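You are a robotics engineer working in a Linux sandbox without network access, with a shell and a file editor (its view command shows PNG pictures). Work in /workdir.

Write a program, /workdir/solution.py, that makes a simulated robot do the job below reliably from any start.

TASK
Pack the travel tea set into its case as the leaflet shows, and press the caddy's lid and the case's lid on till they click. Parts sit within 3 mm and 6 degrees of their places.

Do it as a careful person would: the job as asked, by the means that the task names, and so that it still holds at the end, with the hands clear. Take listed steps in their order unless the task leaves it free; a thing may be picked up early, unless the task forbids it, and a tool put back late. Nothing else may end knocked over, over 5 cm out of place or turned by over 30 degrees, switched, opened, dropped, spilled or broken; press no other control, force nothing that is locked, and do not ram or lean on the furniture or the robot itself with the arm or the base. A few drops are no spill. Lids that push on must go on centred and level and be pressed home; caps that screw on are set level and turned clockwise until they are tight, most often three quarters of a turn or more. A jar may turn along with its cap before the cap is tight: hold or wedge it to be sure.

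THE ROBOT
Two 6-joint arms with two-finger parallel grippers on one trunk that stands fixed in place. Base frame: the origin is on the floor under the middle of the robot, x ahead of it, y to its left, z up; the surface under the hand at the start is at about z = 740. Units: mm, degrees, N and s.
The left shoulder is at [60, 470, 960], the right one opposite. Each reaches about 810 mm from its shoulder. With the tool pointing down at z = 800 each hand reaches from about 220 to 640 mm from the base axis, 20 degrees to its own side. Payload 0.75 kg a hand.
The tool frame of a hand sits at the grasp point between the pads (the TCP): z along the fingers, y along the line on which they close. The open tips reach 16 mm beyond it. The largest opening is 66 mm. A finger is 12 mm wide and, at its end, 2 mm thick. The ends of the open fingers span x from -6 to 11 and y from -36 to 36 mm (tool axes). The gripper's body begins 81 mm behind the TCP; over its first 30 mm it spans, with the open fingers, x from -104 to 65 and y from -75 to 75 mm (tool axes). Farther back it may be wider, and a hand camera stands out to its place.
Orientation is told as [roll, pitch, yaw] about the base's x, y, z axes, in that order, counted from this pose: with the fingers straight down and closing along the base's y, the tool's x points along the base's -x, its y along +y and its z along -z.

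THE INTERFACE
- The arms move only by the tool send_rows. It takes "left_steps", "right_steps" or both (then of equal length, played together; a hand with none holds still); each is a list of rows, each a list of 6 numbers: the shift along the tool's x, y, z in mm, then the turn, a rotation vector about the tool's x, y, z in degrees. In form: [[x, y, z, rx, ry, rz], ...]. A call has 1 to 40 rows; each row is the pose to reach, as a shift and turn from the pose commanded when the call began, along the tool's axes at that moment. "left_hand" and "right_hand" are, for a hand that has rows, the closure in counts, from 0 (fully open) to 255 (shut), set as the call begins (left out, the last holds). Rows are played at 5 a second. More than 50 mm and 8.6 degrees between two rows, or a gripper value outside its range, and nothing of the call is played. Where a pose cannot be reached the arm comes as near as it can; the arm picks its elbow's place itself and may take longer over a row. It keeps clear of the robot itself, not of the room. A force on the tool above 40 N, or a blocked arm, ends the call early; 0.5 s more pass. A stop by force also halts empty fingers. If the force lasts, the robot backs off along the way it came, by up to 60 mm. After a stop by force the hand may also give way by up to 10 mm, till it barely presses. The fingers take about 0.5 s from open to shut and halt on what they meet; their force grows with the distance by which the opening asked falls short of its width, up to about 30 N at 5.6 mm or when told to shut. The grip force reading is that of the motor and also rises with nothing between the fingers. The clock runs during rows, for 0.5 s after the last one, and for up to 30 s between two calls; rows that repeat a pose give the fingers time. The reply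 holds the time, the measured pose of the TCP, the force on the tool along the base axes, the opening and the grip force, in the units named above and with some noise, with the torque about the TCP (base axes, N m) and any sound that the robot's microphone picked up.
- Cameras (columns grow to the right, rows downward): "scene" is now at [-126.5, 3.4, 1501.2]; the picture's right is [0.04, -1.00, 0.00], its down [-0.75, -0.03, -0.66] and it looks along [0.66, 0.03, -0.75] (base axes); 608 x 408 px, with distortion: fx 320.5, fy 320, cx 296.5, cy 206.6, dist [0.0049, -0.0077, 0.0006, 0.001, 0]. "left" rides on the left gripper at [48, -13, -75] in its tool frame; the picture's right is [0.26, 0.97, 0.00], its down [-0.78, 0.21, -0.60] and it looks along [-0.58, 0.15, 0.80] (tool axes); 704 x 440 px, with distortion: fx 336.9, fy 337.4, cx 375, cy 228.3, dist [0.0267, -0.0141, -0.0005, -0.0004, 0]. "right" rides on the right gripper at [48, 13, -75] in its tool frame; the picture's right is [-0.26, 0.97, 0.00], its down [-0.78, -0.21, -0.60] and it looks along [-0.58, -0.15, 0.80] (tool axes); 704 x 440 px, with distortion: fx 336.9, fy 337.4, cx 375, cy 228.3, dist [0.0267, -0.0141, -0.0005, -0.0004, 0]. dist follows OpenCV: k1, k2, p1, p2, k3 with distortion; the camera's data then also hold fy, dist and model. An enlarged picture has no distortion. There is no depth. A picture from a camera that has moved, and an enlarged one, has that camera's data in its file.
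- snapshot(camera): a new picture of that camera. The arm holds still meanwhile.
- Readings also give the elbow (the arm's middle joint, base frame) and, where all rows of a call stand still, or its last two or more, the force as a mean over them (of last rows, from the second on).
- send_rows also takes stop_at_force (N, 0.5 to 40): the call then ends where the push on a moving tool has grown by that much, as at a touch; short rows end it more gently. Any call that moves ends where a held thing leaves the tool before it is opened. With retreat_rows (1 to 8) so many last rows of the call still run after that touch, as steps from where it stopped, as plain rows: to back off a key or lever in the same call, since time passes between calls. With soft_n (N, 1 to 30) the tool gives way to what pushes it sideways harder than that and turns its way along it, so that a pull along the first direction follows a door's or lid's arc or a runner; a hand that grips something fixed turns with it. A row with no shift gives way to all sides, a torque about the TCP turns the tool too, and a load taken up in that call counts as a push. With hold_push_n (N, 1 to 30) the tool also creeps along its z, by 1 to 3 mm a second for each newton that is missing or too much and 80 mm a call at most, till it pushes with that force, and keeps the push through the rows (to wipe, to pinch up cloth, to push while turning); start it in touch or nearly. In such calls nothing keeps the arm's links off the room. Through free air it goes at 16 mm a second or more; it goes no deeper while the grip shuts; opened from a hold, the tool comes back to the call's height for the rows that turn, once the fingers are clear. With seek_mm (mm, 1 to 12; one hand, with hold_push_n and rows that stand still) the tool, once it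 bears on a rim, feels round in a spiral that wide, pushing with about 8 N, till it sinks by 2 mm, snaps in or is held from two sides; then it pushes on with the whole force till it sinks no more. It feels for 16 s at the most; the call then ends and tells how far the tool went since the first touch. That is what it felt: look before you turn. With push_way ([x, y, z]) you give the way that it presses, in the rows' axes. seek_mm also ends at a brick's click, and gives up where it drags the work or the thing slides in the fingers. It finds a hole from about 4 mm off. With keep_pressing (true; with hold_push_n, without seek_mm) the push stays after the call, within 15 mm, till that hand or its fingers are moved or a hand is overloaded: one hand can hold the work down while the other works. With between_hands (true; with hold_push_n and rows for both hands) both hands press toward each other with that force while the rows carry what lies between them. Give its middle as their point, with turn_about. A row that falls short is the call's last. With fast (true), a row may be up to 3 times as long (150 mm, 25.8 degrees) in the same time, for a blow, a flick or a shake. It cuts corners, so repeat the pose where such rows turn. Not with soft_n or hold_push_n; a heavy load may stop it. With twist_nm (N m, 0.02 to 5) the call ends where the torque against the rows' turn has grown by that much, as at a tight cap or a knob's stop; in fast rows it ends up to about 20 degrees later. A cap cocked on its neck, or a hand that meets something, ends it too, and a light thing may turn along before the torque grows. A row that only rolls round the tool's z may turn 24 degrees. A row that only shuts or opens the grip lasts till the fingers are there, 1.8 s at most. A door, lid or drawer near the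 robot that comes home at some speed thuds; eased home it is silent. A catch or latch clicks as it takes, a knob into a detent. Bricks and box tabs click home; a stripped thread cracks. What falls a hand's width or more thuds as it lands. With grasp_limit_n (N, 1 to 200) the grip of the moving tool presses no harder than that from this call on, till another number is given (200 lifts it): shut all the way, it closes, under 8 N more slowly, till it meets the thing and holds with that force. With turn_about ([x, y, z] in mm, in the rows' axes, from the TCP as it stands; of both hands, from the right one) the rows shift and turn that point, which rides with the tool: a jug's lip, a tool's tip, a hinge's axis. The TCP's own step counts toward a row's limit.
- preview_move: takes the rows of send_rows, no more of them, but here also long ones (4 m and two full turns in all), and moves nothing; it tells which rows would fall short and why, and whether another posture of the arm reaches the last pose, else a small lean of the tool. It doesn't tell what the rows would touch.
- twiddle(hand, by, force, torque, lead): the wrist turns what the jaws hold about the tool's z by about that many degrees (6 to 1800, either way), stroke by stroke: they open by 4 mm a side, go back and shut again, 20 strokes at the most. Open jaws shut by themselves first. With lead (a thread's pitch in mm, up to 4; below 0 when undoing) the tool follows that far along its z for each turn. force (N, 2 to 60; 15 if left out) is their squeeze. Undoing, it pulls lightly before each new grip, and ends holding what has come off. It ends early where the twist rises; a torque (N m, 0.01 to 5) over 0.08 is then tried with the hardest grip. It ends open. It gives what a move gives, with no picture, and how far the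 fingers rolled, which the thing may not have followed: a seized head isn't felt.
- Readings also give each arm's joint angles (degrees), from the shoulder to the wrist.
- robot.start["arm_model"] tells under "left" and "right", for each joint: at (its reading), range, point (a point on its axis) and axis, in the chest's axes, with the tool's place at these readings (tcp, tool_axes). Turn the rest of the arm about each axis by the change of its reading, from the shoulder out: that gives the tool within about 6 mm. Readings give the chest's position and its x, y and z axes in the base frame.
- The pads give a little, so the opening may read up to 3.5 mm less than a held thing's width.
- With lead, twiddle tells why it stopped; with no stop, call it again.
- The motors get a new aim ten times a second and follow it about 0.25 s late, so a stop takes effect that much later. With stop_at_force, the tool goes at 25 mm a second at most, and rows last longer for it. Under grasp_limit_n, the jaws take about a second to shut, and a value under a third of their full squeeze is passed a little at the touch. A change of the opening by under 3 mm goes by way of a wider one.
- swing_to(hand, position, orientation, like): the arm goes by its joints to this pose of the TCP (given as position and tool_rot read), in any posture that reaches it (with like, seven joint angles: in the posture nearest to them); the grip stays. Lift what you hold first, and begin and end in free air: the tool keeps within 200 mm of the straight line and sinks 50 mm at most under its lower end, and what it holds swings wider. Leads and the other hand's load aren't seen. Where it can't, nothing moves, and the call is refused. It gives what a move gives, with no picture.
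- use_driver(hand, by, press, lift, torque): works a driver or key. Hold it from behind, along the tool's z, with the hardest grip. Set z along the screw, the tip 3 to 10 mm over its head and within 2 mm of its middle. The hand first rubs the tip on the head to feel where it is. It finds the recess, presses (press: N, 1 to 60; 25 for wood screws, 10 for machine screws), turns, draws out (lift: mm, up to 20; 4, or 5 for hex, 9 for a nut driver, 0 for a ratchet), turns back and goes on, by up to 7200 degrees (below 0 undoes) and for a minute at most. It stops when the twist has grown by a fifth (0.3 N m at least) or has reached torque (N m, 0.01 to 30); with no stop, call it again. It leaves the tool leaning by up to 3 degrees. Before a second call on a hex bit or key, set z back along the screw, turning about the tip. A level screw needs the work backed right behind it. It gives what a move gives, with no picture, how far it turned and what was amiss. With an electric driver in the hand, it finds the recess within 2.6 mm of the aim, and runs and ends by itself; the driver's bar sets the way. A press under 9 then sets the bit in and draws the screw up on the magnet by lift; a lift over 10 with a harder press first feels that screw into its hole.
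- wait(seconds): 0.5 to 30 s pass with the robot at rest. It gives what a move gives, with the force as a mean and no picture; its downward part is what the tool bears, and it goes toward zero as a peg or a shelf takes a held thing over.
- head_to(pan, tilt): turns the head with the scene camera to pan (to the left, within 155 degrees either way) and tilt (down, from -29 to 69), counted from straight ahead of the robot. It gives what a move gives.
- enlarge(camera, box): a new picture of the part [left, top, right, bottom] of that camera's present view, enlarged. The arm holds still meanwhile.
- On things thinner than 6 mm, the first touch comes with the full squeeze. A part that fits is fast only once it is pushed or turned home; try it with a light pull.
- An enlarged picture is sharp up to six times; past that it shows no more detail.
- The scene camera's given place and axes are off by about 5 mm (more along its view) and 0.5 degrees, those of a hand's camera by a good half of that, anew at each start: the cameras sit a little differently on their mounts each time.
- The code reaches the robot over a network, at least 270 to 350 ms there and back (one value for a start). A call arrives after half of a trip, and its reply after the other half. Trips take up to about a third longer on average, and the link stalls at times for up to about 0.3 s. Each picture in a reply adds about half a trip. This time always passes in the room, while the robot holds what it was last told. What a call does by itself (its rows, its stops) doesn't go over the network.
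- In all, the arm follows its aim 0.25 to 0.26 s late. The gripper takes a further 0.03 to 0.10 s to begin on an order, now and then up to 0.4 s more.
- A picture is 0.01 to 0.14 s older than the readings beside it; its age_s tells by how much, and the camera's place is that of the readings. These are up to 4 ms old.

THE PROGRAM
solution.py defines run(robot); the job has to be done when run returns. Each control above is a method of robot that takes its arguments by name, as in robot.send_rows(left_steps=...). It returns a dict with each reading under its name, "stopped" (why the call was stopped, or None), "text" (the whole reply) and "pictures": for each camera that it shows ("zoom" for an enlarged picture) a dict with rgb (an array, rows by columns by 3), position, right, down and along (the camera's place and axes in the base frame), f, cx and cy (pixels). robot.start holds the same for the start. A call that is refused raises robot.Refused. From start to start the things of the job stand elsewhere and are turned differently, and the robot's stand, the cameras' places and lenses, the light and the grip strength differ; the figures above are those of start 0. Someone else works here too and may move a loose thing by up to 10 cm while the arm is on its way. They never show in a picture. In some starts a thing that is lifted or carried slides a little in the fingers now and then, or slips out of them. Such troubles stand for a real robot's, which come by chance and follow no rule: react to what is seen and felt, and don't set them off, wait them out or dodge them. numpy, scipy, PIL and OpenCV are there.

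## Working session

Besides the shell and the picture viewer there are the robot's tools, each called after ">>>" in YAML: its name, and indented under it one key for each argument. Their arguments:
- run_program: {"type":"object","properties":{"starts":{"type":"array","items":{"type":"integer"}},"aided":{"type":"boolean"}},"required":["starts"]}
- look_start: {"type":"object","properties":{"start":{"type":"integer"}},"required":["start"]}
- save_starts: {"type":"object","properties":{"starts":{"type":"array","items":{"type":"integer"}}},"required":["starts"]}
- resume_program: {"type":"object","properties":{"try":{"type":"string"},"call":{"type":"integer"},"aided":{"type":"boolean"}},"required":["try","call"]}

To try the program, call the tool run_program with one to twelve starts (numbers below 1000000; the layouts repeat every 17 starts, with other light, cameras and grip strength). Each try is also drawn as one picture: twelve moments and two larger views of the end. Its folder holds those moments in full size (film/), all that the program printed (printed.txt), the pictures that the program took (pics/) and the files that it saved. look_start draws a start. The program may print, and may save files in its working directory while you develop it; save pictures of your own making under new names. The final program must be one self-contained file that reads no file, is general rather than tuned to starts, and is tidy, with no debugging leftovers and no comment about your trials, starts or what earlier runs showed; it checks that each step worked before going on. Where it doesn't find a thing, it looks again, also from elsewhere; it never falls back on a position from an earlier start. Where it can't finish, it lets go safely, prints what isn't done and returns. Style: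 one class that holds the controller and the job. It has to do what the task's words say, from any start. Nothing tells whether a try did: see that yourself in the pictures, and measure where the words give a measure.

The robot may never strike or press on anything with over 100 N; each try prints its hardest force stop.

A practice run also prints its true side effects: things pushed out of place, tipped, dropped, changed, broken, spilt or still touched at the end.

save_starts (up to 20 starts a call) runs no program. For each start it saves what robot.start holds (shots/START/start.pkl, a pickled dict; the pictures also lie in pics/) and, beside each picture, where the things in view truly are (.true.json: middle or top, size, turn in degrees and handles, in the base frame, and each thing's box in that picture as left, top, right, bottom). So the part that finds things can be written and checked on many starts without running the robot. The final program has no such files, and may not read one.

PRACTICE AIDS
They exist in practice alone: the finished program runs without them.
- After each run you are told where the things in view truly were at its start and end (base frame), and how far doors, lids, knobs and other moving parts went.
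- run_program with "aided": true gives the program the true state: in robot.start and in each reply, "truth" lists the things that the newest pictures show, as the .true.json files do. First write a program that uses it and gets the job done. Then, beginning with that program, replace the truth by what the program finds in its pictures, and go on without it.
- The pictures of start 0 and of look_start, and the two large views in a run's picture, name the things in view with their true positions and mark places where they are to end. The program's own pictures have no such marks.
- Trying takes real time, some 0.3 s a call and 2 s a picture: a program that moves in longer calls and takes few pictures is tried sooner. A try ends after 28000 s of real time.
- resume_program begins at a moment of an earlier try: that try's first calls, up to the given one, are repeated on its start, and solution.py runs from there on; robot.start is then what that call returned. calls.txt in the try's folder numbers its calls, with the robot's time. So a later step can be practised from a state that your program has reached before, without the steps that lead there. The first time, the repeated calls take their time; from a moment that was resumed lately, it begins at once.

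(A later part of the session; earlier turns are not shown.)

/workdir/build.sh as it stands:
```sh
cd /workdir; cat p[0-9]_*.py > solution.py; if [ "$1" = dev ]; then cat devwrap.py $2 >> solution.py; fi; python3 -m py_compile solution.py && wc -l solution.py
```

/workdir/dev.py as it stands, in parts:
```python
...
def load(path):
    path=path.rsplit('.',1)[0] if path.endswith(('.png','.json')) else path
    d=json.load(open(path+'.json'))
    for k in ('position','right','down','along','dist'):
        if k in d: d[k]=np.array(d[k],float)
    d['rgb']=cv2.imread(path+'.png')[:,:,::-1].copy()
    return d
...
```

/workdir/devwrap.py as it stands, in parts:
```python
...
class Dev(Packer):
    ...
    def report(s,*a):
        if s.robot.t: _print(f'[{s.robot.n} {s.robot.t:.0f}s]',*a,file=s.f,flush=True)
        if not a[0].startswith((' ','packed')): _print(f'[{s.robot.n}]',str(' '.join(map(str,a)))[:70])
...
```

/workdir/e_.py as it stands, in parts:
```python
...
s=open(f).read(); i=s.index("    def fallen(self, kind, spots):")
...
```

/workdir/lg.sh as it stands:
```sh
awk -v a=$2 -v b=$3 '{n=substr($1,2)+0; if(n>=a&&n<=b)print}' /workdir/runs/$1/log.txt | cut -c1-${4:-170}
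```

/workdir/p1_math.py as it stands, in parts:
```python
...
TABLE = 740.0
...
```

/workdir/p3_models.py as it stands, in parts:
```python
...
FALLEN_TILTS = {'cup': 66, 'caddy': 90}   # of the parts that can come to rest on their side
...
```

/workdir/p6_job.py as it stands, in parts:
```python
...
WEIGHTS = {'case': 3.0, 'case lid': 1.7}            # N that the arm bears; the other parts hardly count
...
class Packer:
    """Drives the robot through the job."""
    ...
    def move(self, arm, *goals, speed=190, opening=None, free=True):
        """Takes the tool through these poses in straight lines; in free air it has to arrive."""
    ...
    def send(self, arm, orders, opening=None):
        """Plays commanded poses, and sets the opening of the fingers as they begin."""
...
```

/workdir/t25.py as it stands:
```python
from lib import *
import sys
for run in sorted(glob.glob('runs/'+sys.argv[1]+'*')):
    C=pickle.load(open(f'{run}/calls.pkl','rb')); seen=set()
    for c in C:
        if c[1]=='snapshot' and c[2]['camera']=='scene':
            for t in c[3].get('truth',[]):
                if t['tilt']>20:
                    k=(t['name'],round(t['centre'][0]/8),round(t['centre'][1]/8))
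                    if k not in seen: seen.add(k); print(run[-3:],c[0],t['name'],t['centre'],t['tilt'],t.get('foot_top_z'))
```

>>> run_program:
  starts: [228,229,230,231,232,233]
  aided: true

```text
start 228: the program crashed; ended at 275 s after 82 calls; force stops 0; side effects: travel caddy is still touched; picture: runs/038_start228/film.png
truly, at the start (base frame, mm): fitted travel case middle [554.0, 16.0, 759.0], turned -100.0 degrees; glass pitcher middle [465.0, -224.0, 767.0], turned 165.0 degrees; travel teapot middle [369.0, -338.0, 763.0], turned -172.0 degrees; china strainer middle [391.0, -447.0, 755.0], turned -132.0 degrees; travel teapot lid middle [396.0, -109.0, 754.0], turned 154.0 degrees; travel cup middle [321.0, 99.0, 755.0], turned 18.0 degrees; travel cup middle [550.0, 209.0, 755.0], turned 178.0 degrees; travel cup middle [556.0, 303.0, 755.0], turned -170.0 degrees; travel cup middle [544.0, 464.0, 755.0], turned 25.0 degrees; travel cup middle [405.0, 167.0, 755.0], turned 177.0 degrees; travel cup middle [441.0, 322.0, 755.0], turned 169.0 degrees; pocket caddy middle [300.0, -110.0, 769.0], turned 2.0 degrees; clay persimmon middle [372.0, 445.0, 755.0], turned 113.0 degrees; bamboo leaf scoop middle [344.0, 9.0, 748.0], turned -46.0 degrees; pocket caddy lid middle [628.0, 421.0, 748.0], turned -17.0 degrees; travel case lid middle [616.0, -318.0, 786.0], turned -102.0 degrees
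truly, at the end (base frame, mm): fitted travel case middle [554.0, 16.0, 759.0], turned -100.0 degrees; glass pitcher middle [465.0, -224.0, 767.0], turned 165.0 degrees; travel teapot middle [369.0, -338.0, 763.0], turned -172.0 degrees; china strainer middle [391.0, -447.0, 755.0], turned -132.0 degrees; travel teapot lid middle [396.0, -109.0, 754.0], turned 154.0 degrees; travel cup middle [321.0, 99.0, 755.0], turned 18.0 degrees; travel cup middle [506.0, 235.0, 755.0], turned 179.0 degrees; travel cup middle [556.0, 303.0, 755.0], turned -170.0 degrees; travel cup middle [544.0, 464.0, 755.0], turned 25.0 degrees; travel cup middle [405.0, 167.0, 755.0], turned 177.0 degrees; travel cup middle [441.0, 322.0, 755.0], turned 169.0 degrees; pocket caddy middle [-34.0, -39.0, 854.0], turned -89.0 degrees; clay persimmon middle [372.0, 445.0, 755.0], turned 113.0 degrees; bamboo leaf scoop middle [344.0, 9.0, 748.0], turned -46.0 degrees; pocket caddy lid middle [628.0, 421.0, 748.0], turned -17.0 degrees; travel case lid middle [616.0, -318.0, 786.0], turned -102.0 degrees
[33] setback outer the cup is not where it was
[62] setback the left arm fell short
[67] setback the left arm fell short
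[72] setback the left arm fell short
[77] setback outer the left arm fell short
Traceback (most recent call last):
  File "solution.py", line 1794, in run
    try: d.run()
         ~~~~~^^
  File "solution.py", line 1824, in _run
    s.clear_hands()
    ~~~~~~~~~~~~~^^
  File "solution.py", line 1326, in clear_hands
    self.set_down(arm, arm.origin)
    ~~~~~~~~~~~~~^^^^^^^^^^^^^^^^^
  File "solution.py", line 1212, in set_down
    blocked = self.lower(arm, tool, heights, speed=60, slack=13) > 13 or self.lower(arm, tool, [-0.5], speed=25) > 13
              ~~~~~~~~~~^^^^^^^^^^^^^^^^^^^^^^^^^^^^^^^^^^^^^^^^
  File "solution.py", line 1729, in lower
    lag=super().lower(arm,tool,heights,speed,**k); h=arm.tool.place[2]-tool[2,3]-lag; s.report('  lower',round(h,1),gap(shifted(tool,Z*h),arm.tool.pose)); return lag
  File "solution.py", line 1288, in lower
    self.move(arm, goal, speed=speed, free=False)
    ~~~~~~~~~^^^^^^^^^^^^^^^^^^^^^^^^^^^^^^^^^^^^
  File "solution.py", line 1643, in move
    self.send(arm, paced(arm.commanded, orders), opening)
    ~~~~~~~~~^^^^^^^^^^^^^^^^^^^^^^^^^^^^^^^^^^^^^^^^^^^^
  File "solution.py", line 1681, in send
    raise Setback(reply['stopped'] or f'the {arm.side} arm fell short')
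<run_path>.Setback: the left arm fell short

start 229: the program crashed; ended at 265 s after 78 calls; force stops 0; side effects: travel cup3 is still touched; picture: runs/038_start229/film.png
truly, at the start (base frame, mm): fitted travel case middle [459.0, 82.0, 759.0], turned 87.0 degrees; glass pitcher middle [372.0, -157.0, 767.0], turned 40.0 degrees; travel teapot middle [429.0, -357.0, 763.0], turned -104.0 degrees; china strainer middle [303.0, -277.0, 755.0], turned 105.0 degrees; travel teapot lid middle [275.0, 61.0, 754.0], turned 168.0 degrees; travel cup middle [592.0, 486.0, 755.0], turned -14.0 degrees; travel cup middle [375.0, 559.0, 755.0], turned 22.0 degrees; travel cup middle [508.0, 248.0, 755.0], turned 9.0 degrees; travel cup middle [281.0, -30.0, 755.0], turned 85.0 degrees; travel cup middle [472.0, 337.0, 755.0], turned 26.0 degrees; travel cup middle [300.0, 365.0, 755.0], turned 97.0 degrees; pocket caddy middle [379.0, 409.0, 769.0], turned 94.0 degrees; clay persimmon middle [385.0, 303.0, 755.0], turned -46.0 degrees; bamboo leaf scoop middle [353.0, 236.0, 748.0], turned 168.0 degrees; pocket caddy lid middle [551.0, 574.0, 748.0], turned -68.0 degrees; travel case lid middle [585.0, -195.0, 786.0], turned -12.0 degrees
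truly, at the end (base frame, mm): fitted travel case middle [459.0, 82.0, 759.0], turned 87.0 degrees; glass pitcher middle [372.0, -157.0, 767.0], turned 40.0 degrees; travel teapot middle [429.0, -357.0, 763.0], turned -104.0 degrees; china strainer middle [303.0, -277.0, 755.0], turned 105.0 degrees; travel teapot lid middle [275.0, 61.0, 754.0], turned 168.0 degrees; travel cup middle [592.0, 486.0, 755.0], turned -14.0 degrees; travel cup middle [375.0, 559.0, 755.0], turned 22.0 degrees; travel cup middle [508.0, 248.0, 755.0], turned 9.0 degrees; travel cup middle [-10.0, -7.0, 852.0], turned 117.0 degrees; travel cup middle [472.0, 337.0, 755.0], turned 26.0 degrees; travel cup middle [300.0, 365.0, 755.0], turned 97.0 degrees; pocket caddy middle [379.0, 409.0, 769.0], turned 94.0 degrees; clay persimmon middle [385.0, 303.0, 755.0], turned -46.0 degrees; bamboo leaf scoop middle [353.0, 236.0, 748.0], turned 168.0 degrees; pocket caddy lid middle [551.0, 574.0, 748.0], turned -68.0 degrees; travel case lid middle [585.0, -195.0, 786.0], turned -12.0 degrees
[53] setback the right arm fell short
[58] setback the right arm fell short
[63] setback the right arm fell short
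[68] setback outer the right arm fell short
[73] setback outer the right arm fell short
Traceback (most recent call last):
  File "solution.py", line 1794, in run
    try: d.run()
         ~~~~~^^
  File "solution.py", line 1824, in _run
    s.clear_hands()
    ~~~~~~~~~~~~~^^
  File "solution.py", line 1326, in clear_hands
    self.set_down(arm, arm.origin)
    ~~~~~~~~~~~~~^^^^^^^^^^^^^^^^^
  File "solution.py", line 1212, in set_down
    blocked = self.lower(arm, tool, heights, speed=60, slack=13) > 13 or self.lower(arm, tool, [-0.5], speed=25) > 13
              ~~~~~~~~~~^^^^^^^^^^^^^^^^^^^^^^^^^^^^^^^^^^^^^^^^
  File "solution.py", line 1729, in lower
    lag=super().lower(arm,tool,heights,speed,**k); h=arm.tool.place[2]-tool[2,3]-lag; s.report('  lower',round(h,1),gap(shifted(tool,Z*h),arm.tool.pose)); return lag
  File "solution.py", line 1288, in lower
    self.move(arm, goal, speed=speed, free=False)
    ~~~~~~~~~^^^^^^^^^^^^^^^^^^^^^^^^^^^^^^^^^^^^
  File "solution.py", line 1643, in move
    self.send(arm, paced(arm.commanded, orders), opening)
    ~~~~~~~~~^^^^^^^^^^^^^^^^^^^^^^^^^^^^^^^^^^^^^^^^^^^^
  File "solution.py", line 1681, in send
    raise Setback(reply['stopped'] or f'the {arm.side} arm fell short')
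<run_path>.Setback: the right arm fell short

start 230: the program ran to its end; ended at 686 s after 301 calls; force stops 0; side effects: none; picture: runs/038_start230/film.png
truly, at the start (base frame, mm): fitted travel case middle [500.0, -68.0, 759.0], turned -92.0 degrees; glass pitcher middle [365.0, -192.0, 767.0], turned -11.0 degrees; travel teapot middle [358.0, -308.0, 763.0], turned -110.0 degrees; china strainer middle [393.0, -465.0, 755.0], turned 145.0 degrees; travel teapot lid middle [367.0, -48.0, 754.0], turned 158.0 degrees; travel cup middle [439.0, 137.0, 755.0], turned 166.0 degrees; travel cup middle [587.0, 182.0, 755.0], turned 123.0 degrees; travel cup middle [588.0, 345.0, 755.0], turned 68.0 degrees; travel cup middle [672.0, -87.0, 755.0], turned -2.0 degrees; travel cup middle [558.0, 472.0, 755.0], turned 143.0 degrees; travel cup middle [468.0, 357.0, 755.0], turned -178.0 degrees; pocket caddy middle [392.0, 253.0, 769.0], turned 56.0 degrees; clay persimmon middle [314.0, 259.0, 755.0], turned -137.0 degrees; bamboo leaf scoop middle [489.0, 231.0, 748.0], turned 9.0 degrees; pocket caddy lid middle [354.0, 130.0, 748.0], turned -2.0 degrees; travel case lid middle [605.0, -370.0, 786.0], turned 20.0 degrees
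truly, at the end (base frame, mm): fitted travel case middle [501.0, -69.0, 759.0], turned -93.0 degrees; glass pitcher middle [365.0, -192.0, 767.0], turned -11.0 degrees; travel teapot middle [358.0, -308.0, 763.0], turned -110.0 degrees; china strainer middle [393.0, -465.0, 755.0], turned 145.0 degrees; travel teapot lid middle [367.0, -48.0, 754.0], turned 158.0 degrees; travel cup middle [439.0, 137.0, 755.0], turned 166.0 degrees; travel cup middle [587.0, 182.0, 755.0], turned 123.0 degrees; travel cup middle [472.0, 535.0, 755.0], turned 132.0 degrees; travel cup middle [672.0, -87.0, 755.0], turned -2.0 degrees; travel cup middle [558.0, 472.0, 755.0], turned 143.0 degrees; travel cup middle [468.0, 357.0, 755.0], turned -178.0 degrees; pocket caddy middle [542.0, 312.0, 769.0], turned 120.0 degrees; clay persimmon middle [314.0, 259.0, 755.0], turned -137.0 degrees; bamboo leaf scoop middle [489.0, 231.0, 748.0], turned 9.0 degrees; pocket caddy lid middle [354.0, 130.0, 748.0], turned -2.0 degrees; travel case lid middle [605.0, -370.0, 786.0], turned 20.0 degrees
[89] found cup  66 [599. 349. 753.]
[112] stood up cup
[182] found caddy  89 [378. 241. 762.]
[211] stood up caddy
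[280] found cup  67 [479. 439. 754.]
[299] stood up cup

start 231: the program crashed; ended at 274 s after 72 calls; force stops 0; side effects: travel cup3 is still touched; picture: runs/038_start231/film.png
truly, at the start (base frame, mm): fitted travel case middle [556.0, 7.0, 759.0], turned 94.0 degrees; glass pitcher middle [403.0, -211.0, 767.0], turned 139.0 degrees; travel teapot middle [368.0, -336.0, 763.0], turned -76.0 degrees; china strainer middle [471.0, -478.0, 755.0], turned -151.0 degrees; travel teapot lid middle [381.0, -30.0, 754.0], turned 68.0 degrees; travel cup middle [523.0, 176.0, 755.0], turned -103.0 degrees; travel cup middle [317.0, 123.0, 755.0], turned -92.0 degrees; travel cup middle [394.0, 72.0, 755.0], turned 7.0 degrees; travel cup middle [411.0, 183.0, 755.0], turned 43.0 degrees; travel cup middle [467.0, 297.0, 755.0], turned -162.0 degrees; travel cup middle [447.0, 388.0, 755.0], turned 180.0 degrees; pocket caddy middle [341.0, -115.0, 769.0], turned 119.0 degrees; clay persimmon middle [338.0, 404.0, 755.0], turned 52.0 degrees; bamboo leaf scoop middle [634.0, 202.0, 748.0], turned -96.0 degrees; pocket caddy lid middle [587.0, 353.0, 748.0], turned -152.0 degrees; travel case lid middle [621.0, -335.0, 786.0], turned 7.0 degrees
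truly, at the end (base frame, mm): fitted travel case middle [556.0, 7.0, 759.0], turned 94.0 degrees; glass pitcher middle [403.0, -211.0, 767.0], turned 139.0 degrees; travel teapot middle [368.0, -336.0, 763.0], turned -76.0 degrees; china strainer middle [471.0, -478.0, 755.0], turned -151.0 degrees; travel teapot lid middle [381.0, -30.0, 754.0], turned 68.0 degrees; travel cup middle [523.0, 176.0, 755.0], turned -103.0 degrees; travel cup middle [317.0, 123.0, 755.0], turned -92.0 degrees; travel cup middle [394.0, 72.0, 755.0], turned 7.0 degrees; travel cup middle [-8.0, 52.0, 852.0], turned -68.0 degrees; travel cup middle [467.0, 297.0, 755.0], turned -162.0 degrees; travel cup middle [447.0, 388.0, 755.0], turned 180.0 degrees; pocket caddy middle [341.0, -115.0, 769.0], turned 119.0 degrees; clay persimmon middle [338.0, 404.0, 755.0], turned 52.0 degrees; bamboo leaf scoop middle [634.0, 202.0, 748.0], turned -96.0 degrees; pocket caddy lid middle [587.0, 353.0, 748.0], turned -152.0 degrees; travel case lid middle [621.0, -335.0, 786.0], turned 7.0 degrees
[47] setback the left arm fell short
[52] setback the left arm fell short
[57] setback the left arm fell short
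[62] setback outer the left arm fell short
[67] setback outer the left arm fell short
Traceback (most recent call last):
  File "solution.py", line 1794, in run
    try: d.run()
         ~~~~~^^
  File "solution.py", line 1824, in _run
    s.clear_hands()
    ~~~~~~~~~~~~~^^
  File "solution.py", line 1326, in clear_hands
    self.set_down(arm, arm.origin)
    ~~~~~~~~~~~~~^^^^^^^^^^^^^^^^^
  File "solution.py", line 1212, in set_down
    blocked = self.lower(arm, tool, heights, speed=60, slack=13) > 13 or self.lower(arm, tool, [-0.5], speed=25) > 13
              ~~~~~~~~~~^^^^^^^^^^^^^^^^^^^^^^^^^^^^^^^^^^^^^^^^
  File "solution.py", line 1729, in lower
    lag=super().lower(arm,tool,heights,speed,**k); h=arm.tool.place[2]-tool[2,3]-lag; s.report('  lower',round(h,1),gap(shifted(tool,Z*h),arm.tool.pose)); return lag
  File "solution.py", line 1288, in lower
    self.move(arm, goal, speed=speed, free=False)
    ~~~~~~~~~^^^^^^^^^^^^^^^^^^^^^^^^^^^^^^^^^^^^
  File "solution.py", line 1643, in move
    self.send(arm, paced(arm.commanded, orders), opening)
    ~~~~~~~~~^^^^^^^^^^^^^^^^^^^^^^^^^^^^^^^^^^^^^^^^^^^^
  File "solution.py", line 1681, in send
    raise Setback(reply['stopped'] or f'the {arm.side} arm fell short')
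<run_path>.Setback: the left arm fell short

start 232: the program ran to its end; ended at 704 s after 310 calls; force stops 0; side effects: none; picture: runs/038_start232/film.png
truly, at the start (base frame, mm): fitted travel case middle [492.0, 25.0, 759.0], turned -94.0 degrees; glass pitcher middle [295.0, -78.0, 767.0], turned -85.0 degrees; travel teapot middle [336.0, -315.0, 763.0], turned 28.0 degrees; china strainer middle [474.0, -285.0, 755.0], turned 133.0 degrees; travel teapot lid middle [359.0, -194.0, 754.0], turned -63.0 degrees; travel cup middle [562.0, 190.0, 755.0], turned 23.0 degrees; travel cup middle [500.0, 406.0, 755.0], turned 165.0 degrees; travel cup middle [432.0, 230.0, 755.0], turned 115.0 degrees; travel cup middle [281.0, 159.0, 755.0], turned 14.0 degrees; travel cup middle [316.0, 482.0, 755.0], turned 114.0 degrees; travel cup middle [545.0, 322.0, 755.0], turned -7.0 degrees; pocket caddy middle [339.0, 42.0, 769.0], turned 115.0 degrees; clay persimmon middle [336.0, 279.0, 755.0], turned 48.0 degrees; bamboo leaf scoop middle [352.0, 134.0, 748.0], turned -93.0 degrees; pocket caddy lid middle [377.0, 365.0, 748.0], turned 122.0 degrees; travel case lid middle [619.0, -228.0, 786.0], turned -87.0 degrees
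truly, at the end (base frame, mm): fitted travel case middle [492.0, 25.0, 759.0], turned -94.0 degrees; glass pitcher middle [295.0, -78.0, 767.0], turned -85.0 degrees; travel teapot middle [336.0, -315.0, 763.0], turned 28.0 degrees; china strainer middle [474.0, -285.0, 755.0], turned 133.0 degrees; travel teapot lid middle [359.0, -194.0, 754.0], turned -63.0 degrees; travel cup middle [562.0, 190.0, 755.0], turned 23.0 degrees; travel cup middle [500.0, 406.0, 755.0], turned 165.0 degrees; travel cup middle [491.0, 250.0, 755.0], turned -164.0 degrees; travel cup middle [281.0, 159.0, 755.0], turned 14.0 degrees; travel cup middle [547.0, 490.0, 755.0], turned 171.0 degrees; travel cup middle [545.0, 322.0, 755.0], turned -7.0 degrees; pocket caddy middle [279.0, 75.0, 769.0], turned -21.0 degrees; clay persimmon middle [336.0, 279.0, 755.0], turned 48.0 degrees; bamboo leaf scoop middle [352.0, 134.0, 748.0], turned -93.0 degrees; pocket caddy lid middle [377.0, 365.0, 748.0], turned 122.0 degrees; travel case lid middle [619.0, -228.0, 786.0], turned -87.0 degrees
[96] found cup  67 [479. 487. 754.]
[117] stood up cup
[189] found caddy  89 [325.  -2. 761.]
[212] stood up caddy
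[285] found cup  66 [425. 212. 754.]
[308] stood up cup

start 233: the program ran to its end; ended at 465 s after 199 calls; force stops 0; side effects: none; picture: runs/038_start233/film.png
truly, at the start (base frame, mm): fitted travel case middle [559.0, 38.0, 759.0], turned 90.0 degrees; glass pitcher middle [345.0, -234.0, 767.0], turned -56.0 degrees; travel teapot middle [404.0, -336.0, 763.0], turned 179.0 degrees; china strainer middle [445.0, -443.0, 755.0], turned -99.0 degrees; travel teapot lid middle [399.0, -99.0, 754.0], turned 43.0 degrees; travel cup middle [398.0, 231.0, 755.0], turned -62.0 degrees; travel cup middle [620.0, 428.0, 755.0], turned 86.0 degrees; travel cup middle [501.0, 292.0, 755.0], turned 111.0 degrees; travel cup middle [412.0, 143.0, 755.0], turned -168.0 degrees; travel cup middle [478.0, 426.0, 755.0], turned -63.0 degrees; travel cup middle [532.0, 202.0, 755.0], turned 92.0 degrees; pocket caddy middle [314.0, 290.0, 769.0], turned -67.0 degrees; clay persimmon middle [359.0, 400.0, 755.0], turned 158.0 degrees; bamboo leaf scoop middle [386.0, 65.0, 748.0], turned -8.0 degrees; pocket caddy lid middle [330.0, 131.0, 748.0], turned -22.0 degrees; travel case lid middle [631.0, -225.0, 786.0], turned -161.0 degrees
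truly, at the end (base frame, mm): fitted travel case middle [559.0, 38.0, 759.0], turned 90.0 degrees; glass pitcher middle [345.0, -234.0, 767.0], turned -56.0 degrees; travel teapot middle [404.0, -336.0, 763.0], turned 179.0 degrees; china strainer middle [445.0, -443.0, 755.0], turned -99.0 degrees; travel teapot lid middle [399.0, -99.0, 754.0], turned 43.0 degrees; travel cup middle [375.0, 321.0, 755.0], turned -61.0 degrees; travel cup middle [620.0, 428.0, 755.0], turned 86.0 degrees; travel cup middle [501.0, 292.0, 755.0], turned 111.0 degrees; travel cup middle [418.0, 136.0, 755.0], turned -165.0 degrees; travel cup middle [478.0, 426.0, 755.0], turned -63.0 degrees; travel cup middle [532.0, 202.0, 755.0], turned 92.0 degrees; pocket caddy middle [332.0, 0.0, 769.0], turned 66.0 degrees; clay persimmon middle [359.0, 400.0, 755.0], turned 158.0 degrees; bamboo leaf scoop middle [386.0, 65.0, 748.0], turned -8.0 degrees; pocket caddy lid middle [330.0, 131.0, 748.0], turned -22.0 degrees; travel case lid middle [631.0, -225.0, 786.0], turned -161.0 degrees
[33] setback outer the cup is not where it was
[107] found caddy  89 [388. 197. 763.]
[129] stood up caddy
[178] found cup  66 [427. 130. 753.]
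[197] stood up cup
```

```bash
cd /workdir && bash lg.sh 038_start228 53 62 230; echo; bash lg.sh 038_start229 42 53 230; echo; bash lg.sh 038_start231 38 47 230; grep -h examine runs/038*/log.txt | cut -c1-150
```

```text
[54 122s]     see caddy 0.64/121 [ 0.1 1. -0.8] t0/1
[56 128s]     see caddy 0.63/120 [1.8 2.4 1.9] t90/89
[57 131s]   SHORT row 4 (row 4: the arm would meet the robot's body; short by 6.0 mm and 0.0 degrees)
[57 131s]   lay: the left arm fell short
[61 157s]     see caddy none
[62 162s]   SHORT row 13 (row 13: the arm would meet the robot's body; short by 13.0 mm and 0.0 degrees)
[62 162s] setback the left arm fell short

[42 90s]     see cup 0.60/78 [-3.8 3.3 -1.4] t66/65
[47 99s]   SHORT row 1 (row 1: the arm would meet the robot's body; short by 10.0 mm and 1.0 degrees)
[47 99s]   lay: the right arm fell short
[52 130s]     see cup none
[53 135s]   SHORT row 13 (row 13: the arm would meet the robot's body; short by 14.0 mm and 0.0 degrees)
[53 135s] setback the right arm fell short

[39 82s]     see cup 0.58/78 [ 2.3 -0.1 0.7] t1/1
[41 91s]   SHORT row 3 (row 3: joint 6 at its end (1 is at the shoulder); short by 3.0 mm and 7.0 degrees)
[41 91s]   lay: the left arm fell short
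[46 127s]     see cup none
[47 132s]   SHORT row 12 (row 12: the arm would meet the robot's body; short by 6.0 mm and 0.0 degrees)
[47 132s] setback the left arm fell short
[44 92s]     examine cup [507. 236.] True cup 0.86/72 [1. 1.7 0.2] t1/0
[89 210s]     examine cup [551. 328.] True cup 0.60/90 [ 7.7 -1.2 -0.2] t66/66
[182 427s]     examine caddy [365. 204.] True caddy 0.63/89 [7.6 0. 0.4] t89/90
[280 637s]     examine cup [450. 435.] True cup 0.73/87 [ 7.1 -1.4 0.5] t67/67
[96 215s]     examine cup [445. 483.] True cup 0.66/87 [-2.9 -1.8 0.9] t67/67
[189 436s]     examine caddy [312.  24.] True caddy 0.61/87 [-7.1 -4.9 -0.7] t89/90
[285 652s]     examine cup [396. 217.] True cup 0.65/87 [-5.6 -4.7 1. ] t66/66
[44 88s]     examine cup [380. 320.] True cup 0.84/72 [ 5.4 -1.4 0.3] t0/0
[105 251s]     examine cup [380. 320.] True cup 0.84/72 [ 4.8 -1.1 0.4] t0/0
[107 261s]     examine caddy [375. 219.] True caddy 0.63/87 [ 4. -2.1 1.1] t89/90
[140 326s]     examine cup [379. 321.] True cup 0.83/72 [ 4. -0.7 0.3] t0/0
[176 402s]     examine cup [410. 155.] True cup 0.66/90 [ 4.4 -0.1 -0.1] t66/66
[178 414s]     examine cup [379. 320.] True cup 0.84/72 [ 4.1 -0.4 0.5] t0/0
```

```bash
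cd /workdir && cat > x6.py <<'EOF'

# ---- test: let go of parts at random while carrying them
def _move(s,arm,*goals,**k):
    if not hasattr(s,'rng'): s.rng=np.random.default_rng(int(abs(s.robot.start['left_position'][1])*10+s.robot.start['right_position'][0]*10)); s.drops=0
    if k.get('speed')==76 and arm.load.kind not in WEIGHTS and len(goals)>8 and s.drops<3 and s.rng.random()<(0.3 if arm.load.kind in FALLEN_TILTS else 0.15):
        s.drops+=1; n=int(s.rng.uniform(0.1,0.7)*len(goals))+1; Packer.move(s,arm,*goals[:n],**k)
        s.report('DROP',arm.load.kind,(arm.load.place-Z*TABLE).round())
        s.send(arm,[arm.commanded]*2,min(66,arm.grip.width+12)); s.send(arm,[arm.commanded]*3,0)
    return Packer.move(s,arm,*goals,**k)
Dev.move=_move
EOF
bash build.sh dev x6.py
```

```text
1807 solution.py
```

>>> run_program:
  starts: [234,235,236,237,238,239,240,241,242,243]
  aided: true

```text
start 234: the program ran to its end; ended at 1009 s after 585 calls; force stops 0; side effects: none; picture: runs/039_start234/film.png
truly, at the start (base frame, mm): fitted travel case middle [558.0, 63.0, 759.0], turned 100.0 degrees; glass pitcher middle [431.0, -369.0, 767.0], turned 78.0 degrees; travel teapot middle [331.0, -9.0, 763.0], turned -89.0 degrees; china strainer middle [334.0, -376.0, 755.0], turned 175.0 degrees; travel teapot lid middle [352.0, 110.0, 754.0], turned 49.0 degrees; travel cup middle [550.0, 244.0, 755.0], turned -103.0 degrees; travel cup middle [402.0, 429.0, 755.0], turned -2.0 degrees; travel cup middle [546.0, 575.0, 755.0], turned -61.0 degrees; travel cup middle [573.0, 354.0, 755.0], turned -122.0 degrees; travel cup middle [414.0, 299.0, 755.0], turned 166.0 degrees; travel cup middle [510.0, 476.0, 755.0], turned -76.0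 degrees; pocket caddy middle [606.0, 441.0, 769.0], turned 161.0 degrees; clay persimmon middle [404.0, 193.0, 755.0], turned 176.0 degrees; bamboo leaf scoop middle [383.0, -110.0, 748.0], turned -81.0 degrees; pocket caddy lid middle [338.0, 256.0, 748.0], turned 1.0 degrees; travel case lid middle [619.0, -267.0, 786.0], turned -118.0 degrees
truly, at the end (base frame, mm): fitted travel case middle [368.0, 11.0, 759.0], turned 91.0 degrees; bamboo leaf scoop middle [411.0, -44.0, 779.0], turned -89.0 degrees; travel case lid middle [368.0, 11.0, 816.0], turned -89.0 degrees
[51] DROP teapot lid [382. 143.  46.]
[53] setback: the teapot lid slipped out of the fingers.
[144] DROP pitcher [ 400. -274.   60.]
[146] setback: the pitcher slipped out of the fingers.
[213] DROP strainer [ 335. -178.   40.]
[215] setback: the strainer slipped out of the fingers.

start 235: the program ran to its end; ended at 1218 s after 663 calls; force stops 0; side effects: none; picture: runs/039_start235/film.png
truly, at the start (base frame, mm): fitted travel case middle [567.0, 12.0, 759.0], turned -167.0 degrees; glass pitcher middle [299.0, -49.0, 767.0], turned -104.0 degrees; travel teapot middle [336.0, -200.0, 763.0], turned -137.0 degrees; china strainer middle [376.0, -343.0, 755.0], turned -124.0 degrees; travel teapot lid middle [291.0, 66.0, 754.0], turned -107.0 degrees; travel cup middle [286.0, 317.0, 755.0], turned 13.0 degrees; travel cup middle [409.0, 172.0, 755.0], turned -73.0 degrees; travel cup middle [544.0, 348.0, 755.0], turned 57.0 degrees; travel cup middle [412.0, 346.0, 755.0], turned 125.0 degrees; travel cup middle [546.0, 450.0, 755.0], turned 110.0 degrees; travel cup middle [452.0, 526.0, 755.0], turned -86.0 degrees; pocket caddy middle [555.0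, 163.0, 769.0], turned -25.0 degrees; clay persimmon middle [366.0, 493.0, 755.0], turned -69.0 degrees; bamboo leaf scoop middle [304.0, 229.0, 748.0], turned -32.0 degrees; pocket caddy lid middle [282.0, 439.0, 748.0], turned 70.0 degrees; travel case lid middle [558.0, -183.0, 786.0], turned -173.0 degrees
truly, at the end (base frame, mm): fitted travel case middle [373.0, 10.0, 759.0], turned -89.0 degrees; travel case lid middle [373.0, 10.0, 816.0], turned -89.0 degrees
[62] DROP pitcher [ 381. -238.   61.]
[80] setback: the cup is not where it was.
[381] DROP cup [514. 229.  75.]
[383] setback: the cup slipped out of the fingers.
[431] DROP cup [484. 184.  72.]
[433] setback: the cup slipped out of the fingers.

start 236: the program ran to its end; ended at 1119 s after 604 calls; force stops 0; side effects: none; picture: runs/039_start236/film.png
truly, at the start (base frame, mm): fitted travel case middle [552.0, -26.0, 759.0], turned -92.0 degrees; glass pitcher middle [327.0, -133.0, 767.0], turned 100.0 degrees; travel teapot middle [550.0, -461.0, 763.0], turned 166.0 degrees; china strainer middle [364.0, -322.0, 755.0], turned 4.0 degrees; travel teapot lid middle [373.0, -22.0, 754.0], turned 121.0 degrees; travel cup middle [392.0, 89.0, 755.0], turned -116.0 degrees; travel cup middle [608.0, 235.0, 755.0], turned -86.0 degrees; travel cup middle [525.0, 330.0, 755.0], turned -10.0 degrees; travel cup middle [500.0, 159.0, 755.0], turned -159.0 degrees; travel cup middle [330.0, 379.0, 755.0], turned 34.0 degrees; travel cup middle [429.0, 442.0, 755.0], turned 22.0 degrees; pocket caddy middle [442.0, 245.0, 769.0], turned 161.0 degrees; clay persimmon middle [310.0, 83.0, 755.0], turned 84.0 degrees; bamboo leaf scoop middle [308.0, 231.0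, 748.0], turned -102.0 degrees; pocket caddy lid middle [533.0, 236.0, 748.0], turned -171.0 degrees; travel case lid middle [564.0, -285.0, 786.0], turned 9.0 degrees
truly, at the end (base frame, mm): fitted travel case middle [364.0, 36.0, 759.0], turned -90.0 degrees; travel case lid middle [364.0, 36.0, 817.0], turned 90.0 degrees; red tea bar middle [405.0, 695.0, 752.0], turned -3.0 degrees; blue tea bar middle [482.0, 695.0, 752.0], turned 3.0 degrees
[278] DROP cup [580. 183.  71.]
[280] setback: the cup slipped out of the fingers.

start 237: the program ran to its end; ended at 1844 s after 766 calls; force stops 0; side effects: none; picture: runs/039_start237/film.png
truly, at the start (base frame, mm): fitted travel case middle [553.0, 14.0, 759.0], turned -100.0 degrees; glass pitcher middle [367.0, -435.0, 767.0], turned 17.0 degrees; travel teapot middle [342.0, -233.0, 763.0], turned -62.0 degrees; china strainer middle [554.0, -174.0, 755.0], turned 74.0 degrees; travel teapot lid middle [319.0, -101.0, 754.0], turned -179.0 degrees; travel cup middle [324.0, 278.0, 755.0], turned 13.0 degrees; travel cup middle [602.0, 212.0, 755.0], turned 22.0 degrees; travel cup middle [367.0, 166.0, 755.0], turned 122.0 degrees; travel cup middle [406.0, -113.0, 755.0], turned 112.0 degrees; travel cup middle [402.0, 379.0, 755.0], turned -144.0 degrees; travel cup middle [509.0, 294.0, 755.0], turned -71.0 degrees; pocket caddy middle [523.0, 206.0, 769.0], turned -89.0 degrees; clay persimmon middle [590.0, 415.0, 755.0], turned -88.0 degrees; bamboo leaf scoop middle [380.0, 27.0, 748.0], turned 34.0 degrees; pocket caddy lid middle [514.0, 378.0, 748.0], turned -41.0 degrees; travel case lid middle [541.0, -383.0, 786.0], turned -178.0 degrees
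truly, at the end (base frame, mm): fitted travel case middle [363.0, 13.0, 759.0], turned -91.0 degrees; glass pitcher middle [384.0, 75.0, 775.0], turned 102.0 degrees; travel teapot middle [384.0, 74.0, 790.0], turned -3.0 degrees; china strainer middle [384.0, 75.0, 793.0], turned 135.0 degrees; travel teapot lid middle [384.0, 74.0, 816.0], turned 147.0 degrees; travel cup middle [395.0, -60.0, 769.0], turned -6.0 degrees; travel cup middle [395.0, -59.0, 779.0], turned -28.0 degrees; travel cup middle [396.0, 1.0, 769.0], turned 92.0 degrees; travel cup middle [397.0, 1.0, 779.0], turned 142.0 degrees; travel cup middle [402.0, 379.0, 755.0], turned -144.0 degrees; travel cup middle [452.0, 135.0, 759.0], turned -145.0 degrees; pocket caddy middle [523.0, 206.0, 769.0], turned -89.0 degrees; clay persimmon middle [590.0, 415.0, 755.0], turned -88.0 degrees; bamboo leaf scoop middle [471.0, 476.0, 748.0], turned 1.0 degrees; pocket caddy lid middle [514.0, 378.0, 748.0], turned -41.0 degrees; travel case lid middle [541.0, -383.0, 786.0], turned -178.0 degrees
[129] setback: the pitcher is not where it was.
[243] DROP teapot lid [477.   4.  53.]
[245] setback: the teapot lid slipped out of the fingers.
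[411] DROP cup [394. 118. 106.]
[413] setback: the cup slipped out of the fingers.
[452] setback: the cup is out of reach.
[491] setback: the cup is out of reach.
[530] setback: the cup is out of reach.
[569] setback: the cup is out of reach.
[608] setback: the cup is out of reach.
[647] setback: the cup is out of reach.
[686] setback: the cup is out of reach.
[725] setback: the cup is out of reach.
[764] setback: the cup is out of reach.
[764] giving up: the cup is out of reach. Not done: cup, cup, caddy, caddy l

start 238: the program ran to its end; ended at 1160 s after 652 calls; force stops 0; side effects: none; picture: runs/039_start238/film.png
truly, at the start (base frame, mm): fitted travel case middle [525.0, -20.0, 759.0], turned -90.0 degrees; glass pitcher middle [369.0, -205.0, 767.0], turned -94.0 degrees; travel teapot middle [378.0, -345.0, 763.0], turned -100.0 degrees; china strainer middle [418.0, -506.0, 755.0], turned -179.0 degrees; travel teapot lid middle [352.0, -73.0, 754.0], turned -162.0 degrees; travel cup middle [652.0, 153.0, 755.0], turned 75.0 degrees; travel cup middle [426.0, 393.0, 755.0], turned -159.0 degrees; travel cup middle [525.0, 281.0, 755.0], turned -41.0 degrees; travel cup middle [372.0, 109.0, 755.0], turned -96.0 degrees; travel cup middle [316.0, 384.0, 755.0], turned -176.0 degrees; travel cup middle [522.0, 387.0, 755.0], turned 65.0 degrees; pocket caddy middle [323.0, 227.0, 769.0], turned -166.0 degrees; clay persimmon middle [375.0, 42.0, 755.0], turned 166.0 degrees; bamboo leaf scoop middle [296.0, -252.0, 748.0], turned -100.0 degrees; pocket caddy lid middle [441.0, 250.0, 748.0], turned -180.0 degrees; travel case lid middle [582.0, -300.0, 786.0], turned 158.0 degrees
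truly, at the end (base frame, mm): fitted travel case middle [365.0, 11.0, 759.0], turned -90.0 degrees; travel teapot lid middle [384.0, 72.0, 816.0], turned 169.0 degrees; bamboo leaf scoop middle [323.0, 67.0, 779.0], turned -90.0 degrees; travel case lid middle [364.0, 11.0, 817.0], turned -90.0 degrees; red tea bar middle [405.0, 695.0, 752.0], turned -3.0 degrees; blue tea bar middle [482.0, 695.0, 752.0], turned 3.0 degrees
[24] setback: the teapot lid is not where it was.
[44] DROP cup [462. 163.  73.]
[46] setback: the cup slipped out of the fingers.
[70] DROP persimmon [382.  95.  73.]
[72] setback: the persimmon slipped out of the fingers.
[216] DROP strainer [ 391. -131.   56.]
[218] setback: the strainer slipped out of the fingers.

start 239: the program ran to its end; ended at 1090 s after 602 calls; force stops 0; side effects: none; picture: runs/039_start239/film.png
truly, at the start (base frame, mm): fitted travel case middle [564.0, 94.0, 759.0], turned 97.0 degrees; glass pitcher middle [362.0, -51.0, 767.0], turned -109.0 degrees; travel teapot middle [377.0, -201.0, 763.0], turned -103.0 degrees; china strainer middle [350.0, -326.0, 755.0], turned 16.0 degrees; travel teapot lid middle [396.0, 48.0, 754.0], turned 180.0 degrees; travel cup middle [482.0, 263.0, 755.0], turned -90.0 degrees; travel cup middle [570.0, 329.0, 755.0], turned -120.0 degrees; travel cup middle [619.0, 483.0, 755.0], turned 176.0 degrees; travel cup middle [437.0, 522.0, 755.0], turned -106.0 degrees; travel cup middle [475.0, 392.0, 755.0], turned 26.0 degrees; travel cup middle [532.0, 522.0, 755.0], turned -86.0 degrees; pocket caddy middle [398.0, 285.0, 769.0], turned -114.0 degrees; clay persimmon middle [328.0, 487.0, 755.0], turned -78.0 degrees; bamboo leaf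 scoop middle [377.0, 170.0, 748.0], turned -35.0 degrees; pocket caddy lid middle [325.0, 276.0, 748.0], turned 90.0 degrees; travel case lid middle [582.0, -197.0, 786.0], turned 45.0 degrees
truly, at the end (base frame, mm): fitted travel case middle [362.0, 12.0, 759.0], turned 90.0 degrees; travel case lid middle [362.0, 12.0, 817.0], turned 90.0 degrees
[345] setback: the cup is not where it was.
[417] DROP caddy [385. 175.  40.]
[419] setback: the caddy slipped out of the fingers.

start 240: the program ran to its end; ended at 1367 s after 474 calls; force stops 0; side effects: none; picture: runs/039_start240/film.png
truly, at the start (base frame, mm): fitted travel case middle [517.0, 24.0, 759.0], turned -85.0 degrees; glass pitcher middle [390.0, -161.0, 767.0], turned -84.0 degrees; travel teapot middle [404.0, -280.0, 763.0], turned -93.0 degrees; china strainer middle [398.0, -447.0, 755.0], turned 151.0 degrees; travel teapot lid middle [333.0, 2.0, 754.0], turned -83.0 degrees; travel cup middle [384.0, 502.0, 755.0], turned -138.0 degrees; travel cup middle [389.0, 391.0, 755.0], turned -86.0 degrees; travel cup middle [308.0, 402.0, 755.0], turned 15.0 degrees; travel cup middle [647.0, -55.0, 755.0], turned -1.0 degrees; travel cup middle [544.0, 272.0, 755.0], turned 62.0 degrees; travel cup middle [633.0, 291.0, 755.0], turned -125.0 degrees; pocket caddy middle [323.0, 199.0, 769.0], turned -166.0 degrees; clay persimmon middle [485.0, 475.0, 755.0], turned -173.0 degrees; bamboo leaf scoop middle [320.0, -96.0, 748.0], turned -89.0 degrees; pocket caddy lid middle [403.0, 266.0, 748.0], turned 23.0 degrees; travel case lid middle [589.0, -232.0, 786.0], turned 31.0 degrees
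truly, at the end (base frame, mm): fitted travel case middle [372.0, 6.0, 759.0], turned -90.0 degrees; glass pitcher middle [401.0, -139.0, 782.0], turned -56.0 degrees; travel teapot middle [404.0, -280.0, 763.0], turned -93.0 degrees; china strainer middle [398.0, -447.0, 755.0], turned 151.0 degrees; travel teapot lid middle [405.0, -136.0, 775.0], turned -62.0 degrees; travel cup middle [384.0, 502.0, 755.0], turned -138.0 degrees; travel cup middle [389.0, 391.0, 755.0], turned -86.0 degrees; travel cup middle [308.0, 402.0, 755.0], turned 15.0 degrees; travel cup middle [647.0, -55.0, 755.0], turned -1.0 degrees; travel cup middle [544.0, 272.0, 755.0], turned 62.0 degrees; travel cup middle [633.0, 291.0, 755.0], turned -125.0 degrees; pocket caddy middle [323.0, 199.0, 769.0], turned -166.0 degrees; clay persimmon middle [485.0, 475.0, 755.0], turned -173.0 degrees; bamboo leaf scoop middle [513.0, -430.0, 748.0], turned -175.0 degrees; pocket caddy lid middle [403.0, 266.0, 748.0], turned 23.0 degrees; travel case lid middle [589.0, -232.0, 786.0], turned 31.0 degrees
[53] DROP teapot lid [ 367. -153.   71.]
[55] setback: the teapot lid slipped out of the fingers.
[126] DROP pitcher [ 390. -122.   61.]
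[128] setback: the pitcher slipped out of the fingers.
[171] setback: the pitcher is not to be seen.
[214] setback: the pitcher is not to be seen.
[257] setback: the pitcher is not to be seen.
[300] setback: the pitcher is not to be seen.
[343] setback: the pitcher is not to be seen.
[386] setback: the pitcher is not to be seen.
[429] setback: the pitcher is not to be seen.
[472] setback: the pitcher is not to be seen.
[472] giving up: the pitcher is not to be seen. Not done: pitcher, teapot, s

start 241: the program ran to its end; ended at 1016 s after 558 calls; force stops 0; side effects: none; picture: runs/039_start241/film.png
truly, at the start (base frame, mm): fitted travel case middle [531.0, -22.0, 759.0], turned -91.0 degrees; glass pitcher middle [494.0, -202.0, 767.0], turned 108.0 degrees; travel teapot middle [397.0, -308.0, 763.0], turned -10.0 degrees; china strainer middle [529.0, -475.0, 755.0], turned -154.0 degrees; travel teapot lid middle [369.0, -106.0, 754.0], turned 60.0 degrees; travel cup middle [490.0, 289.0, 755.0], turned -83.0 degrees; travel cup middle [587.0, 396.0, 755.0], turned -10.0 degrees; travel cup middle [495.0, 186.0, 755.0], turned -158.0 degrees; travel cup middle [362.0, 195.0, 755.0], turned -158.0 degrees; travel cup middle [498.0, 474.0, 755.0], turned -157.0 degrees; travel cup middle [492.0, 392.0, 755.0], turned 95.0 degrees; pocket caddy middle [614.0, 288.0, 769.0], turned 88.0 degrees; clay persimmon middle [598.0, 193.0, 755.0], turned -99.0 degrees; bamboo leaf scoop middle [386.0, 313.0, 748.0], turned -50.0 degrees; pocket caddy lid middle [393.0, 86.0, 748.0], turned 103.0 degrees; travel case lid middle [649.0, -277.0, 786.0], turned -95.0 degrees
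truly, at the end (base frame, mm): fitted travel case middle [365.0, 14.0, 759.0], turned -89.0 degrees; travel case lid middle [365.0, 15.0, 817.0], turned -89.0 degrees; red tea bar middle [405.0, 695.0, 752.0], turned -3.0 degrees; blue tea bar middle [482.0, 695.0, 752.0], turned 3.0 degrees
[319] DROP cup [509. 185.  74.]
[321] setback: the cup slipped out of the fingers.

start 242: the program ran to its end; ended at 1356 s after 709 calls; force stops 0; side effects: none; picture: runs/039_start242/film.png
truly, at the start (base frame, mm): fitted travel case middle [511.0, 56.0, 759.0], turned -93.0 degrees; glass pitcher middle [365.0, -103.0, 767.0], turned 14.0 degrees; travel teapot middle [492.0, -362.0, 763.0], turned 55.0 degrees; china strainer middle [341.0, -394.0, 755.0], turned -95.0 degrees; travel teapot lid middle [315.0, 4.0, 754.0], turned 75.0 degrees; travel cup middle [645.0, 35.0, 755.0], turned -42.0 degrees; travel cup middle [576.0, 419.0, 755.0], turned 155.0 degrees; travel cup middle [417.0, 280.0, 755.0], turned 116.0 degrees; travel cup middle [327.0, 334.0, 755.0], turned 161.0 degrees; travel cup middle [528.0, 322.0, 755.0], turned -28.0 degrees; travel cup middle [419.0, 429.0, 755.0], turned 13.0 degrees; pocket caddy middle [502.0, 237.0, 769.0], turned -165.0 degrees; clay persimmon middle [330.0, 413.0, 755.0], turned 98.0 degrees; bamboo leaf scoop middle [324.0, 116.0, 748.0], turned 123.0 degrees; pocket caddy lid middle [525.0, 519.0, 748.0], turned 65.0 degrees; travel case lid middle [574.0, -189.0, 786.0], turned 176.0 degrees
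truly, at the end (base frame, mm): fitted travel case middle [360.0, 9.0, 759.0], turned -91.0 degrees; glass pitcher middle [381.0, 69.0, 775.0], turned 95.0 degrees; travel teapot middle [381.0, 69.0, 790.0], turned 147.0 degrees; china strainer middle [381.0, 69.0, 793.0], turned -23.0 degrees; travel teapot lid middle [382.0, 69.0, 816.0], turned 74.0 degrees; travel cup middle [391.0, -63.0, 769.0], turned -127.0 degrees; travel cup middle [392.0, -64.0, 789.0], turned 94.0 degrees; travel cup middle [393.0, -5.0, 769.0], turned 73.0 degrees; travel cup middle [394.0, -5.0, 779.0], turned 133.0 degrees; travel cup middle [392.0, -64.0, 779.0], turned -59.0 degrees; travel cup middle [393.0, -5.0, 789.0], turned -35.0 degrees; pocket caddy middle [516.0, -77.0, 769.0], turned -122.0 degrees; clay persimmon middle [330.0, 413.0, 755.0], turned 98.0 degrees; bamboo leaf scoop middle [447.0, 584.0, 748.0], turned -164.0 degrees; pocket caddy lid middle [525.0, 519.0, 748.0], turned 65.0 degrees; travel case lid middle [574.0, -189.0, 786.0], turned 176.0 degrees
[347] DROP cup [500.  98.  73.]
[349] setback: the cup slipped out of the fingers.
[478] DROP caddy [459.  16.  84.]
[480] setback: the caddy slipped out of the fingers.
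[538] setback: the fingers did not close on the caddy.
[563] setback: the fingers did not close on the caddy.
[579] setback: the caddy is not where it was.
[603] setback: the fingers did not close on the caddy.
[619] setback: the caddy is not where it was.
[635] setback: the caddy is not where it was.
[658] setback: the fingers did not close on the caddy.
[681] setback: the fingers did not close on the caddy.
[706] setback: the fingers did not close on the caddy.
[706] giving up: the fingers did not close on the caddy. Not done: caddy, ca

start 243: the program ran to its end; ended at 1229 s after 676 calls; force stops 0; side effects: none; picture: runs/039_start243/film.png
truly, at the start (base frame, mm): fitted travel case middle [500.0, -46.0, 759.0], turned -77.0 degrees; glass pitcher middle [319.0, -221.0, 767.0], turned -51.0 degrees; travel teapot middle [318.0, -390.0, 763.0], turned -109.0 degrees; china strainer middle [401.0, -506.0, 755.0], turned 66.0 degrees; travel teapot lid middle [340.0, -89.0, 754.0], turned -47.0 degrees; travel cup middle [516.0, 128.0, 755.0], turned -105.0 degrees; travel cup middle [530.0, 209.0, 755.0], turned -3.0 degrees; travel cup middle [541.0, 344.0, 755.0], turned -10.0 degrees; travel cup middle [421.0, 168.0, 755.0], turned -55.0 degrees; travel cup middle [354.0, 30.0, 755.0], turned 72.0 degrees; travel cup middle [568.0, 439.0, 755.0], turned -9.0 degrees; pocket caddy middle [275.0, 16.0, 769.0], turned -60.0 degrees; clay persimmon middle [337.0, 401.0, 755.0], turned -152.0 degrees; bamboo leaf scoop middle [301.0, 153.0, 748.0], turned 37.0 degrees; pocket caddy lid middle [360.0, 272.0, 748.0], turned -91.0 degrees; travel case lid middle [569.0, -309.0, 786.0], turned -155.0 degrees
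truly, at the end (base frame, mm): fitted travel case middle [363.0, 8.0, 759.0], turned -89.0 degrees; travel case lid middle [363.0, 8.0, 817.0], turned -89.0 degrees; red tea bar middle [355.0, 695.0, 752.0], turned -3.0 degrees; blue tea bar middle [432.0, 695.0, 752.0], turned 3.0 degrees; green tea bar middle [510.0, 695.0, 752.0], turned 0.0 degrees
[82] DROP teapot lid [ 398. -172.   71.]
[84] setback: the teapot lid slipped out of the fingers.
[370] DROP cup [484. 306.  71.]
[372] setback: the cup slipped out of the fingers.
[464] DROP cup [555. 297.  73.]
[466] setback: the cup slipped out of the fingers.
```

```bash
cd /workdir; python3 t25.py 039; grep -c DROP runs/039*/log.txt; bash lg.sh 039_start242 476 565 190 | grep -v identify; bash lg.sh 039_start237 409 453 190 | grep -v identify
```

```text
237 416 travel cup [452.0, 135.0, 759.0] 67 [726.0, 793.0]
240 58 travel teapot lid [393.0, -161.0, 761.0] 141 [728.0, 795.0]
240 131 glass pitcher [401.0, -139.0, 782.0] 37 [731.0, 833.0]
240 131 travel teapot lid [405.0, -136.0, 775.0] 149 [740.0, 810.0]
242 483 pocket caddy [516.0, -77.0, 769.0] 180 [740.0, 798.0]
runs/039_start234/log.txt:3
runs/039_start235/log.txt:3
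runs/039_start236/log.txt:1
runs/039_start237/log.txt:2
runs/039_start238/log.txt:3
runs/039_start239/log.txt:1
runs/039_start240/log.txt:2
runs/039_start241/log.txt:1
runs/039_start242/log.txt:2
runs/039_start243/log.txt:3
[477 845s]     see caddy 0.75/126 [ 3.7 3.9 -0.2] t0/0
[478 851s] DROP caddy [459.  16.  84.]
[480 855s] setback: the caddy slipped out of the fingers.
[517 951s]     examine caddy [496. -68.] False 
[519 971s]     examine caddy [579. -83.] False 
[521 989s]     examine caddy [ 326. -131.] False 
[523 1005s]     examine caddy [ 419. -185.] False 
[527 1028s]   sits caddy [-13.   -0.9  15.5] 3.0
[527 1028s]   grasp caddy [322. -63.] right lean 0 cost 1
[531 1039s]   MOVED [-5.7 -5.7  3.7 -3.2 -0.1 -0.1] 0.16 0.5
[531 1039s]     see case 0.74/224 [5.5 0.7 0.5] t0/0 | caddy 0.50/144 [-183.4  14.6  -2.3] t2/180 | caddy 0.49/129 [-192.4  14.3  24. ] t3/180 | caddy 0.50/126 [-193.2  7.8  17.9] t1/180
[533 1042s]   MOVED [-0.3 -4.2  8.9  0.5 -0.7 -0.5] 0.14 0.51
[533 1042s]     see caddy 0.51/122 [-191.4  9.2  8.3] t0/180
[538 1051s] setback: the fingers did not close on the caddy.
[550 1069s]   sits caddy [-12.4  -1.   15.7] 2.7
[550 1069s]   grasp caddy [323. -63.] right lean 0 cost 0
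[554 1080s]   MOVED [ 6.5 -5.8  2.4 -2.4  0.8  0.7] 0.14 0.5
[554 1080s]     see case 0.75/223 [5.5 0.7 0.5] t0/0 | caddy 0.45/144 [-191.4  9.2  8.3] t0/180 | caddy 0.48/144 [-183.3  14.6  -2.5] t1/180 | caddy 0.49/130 [-191.9  14.1  24.2] t3/180 | ca
[556 1082s]   MOVED [ 2.7 -4.7  8.9  0.6  0.7  0.5] 0.15 0.51
[556 1082s]     see caddy 0.51/122 [-190.4  21.9  9. ] t0/180
[563 1094s] setback: the fingers did not close on the caddy.
[410 757s]     see cup 0.70/60 [ 4.2 -1.4 -0.6] t0/0
[411 764s] DROP cup [394. 118. 106.]
[413 768s] setback: the cup slipped out of the fingers.
[452 873s]     examine cup [454. 150.] True cup 0.64/77 [ 3.3 -2.7 0.4] t68/67
[452 873s] setback: the cup is out of reach.
```

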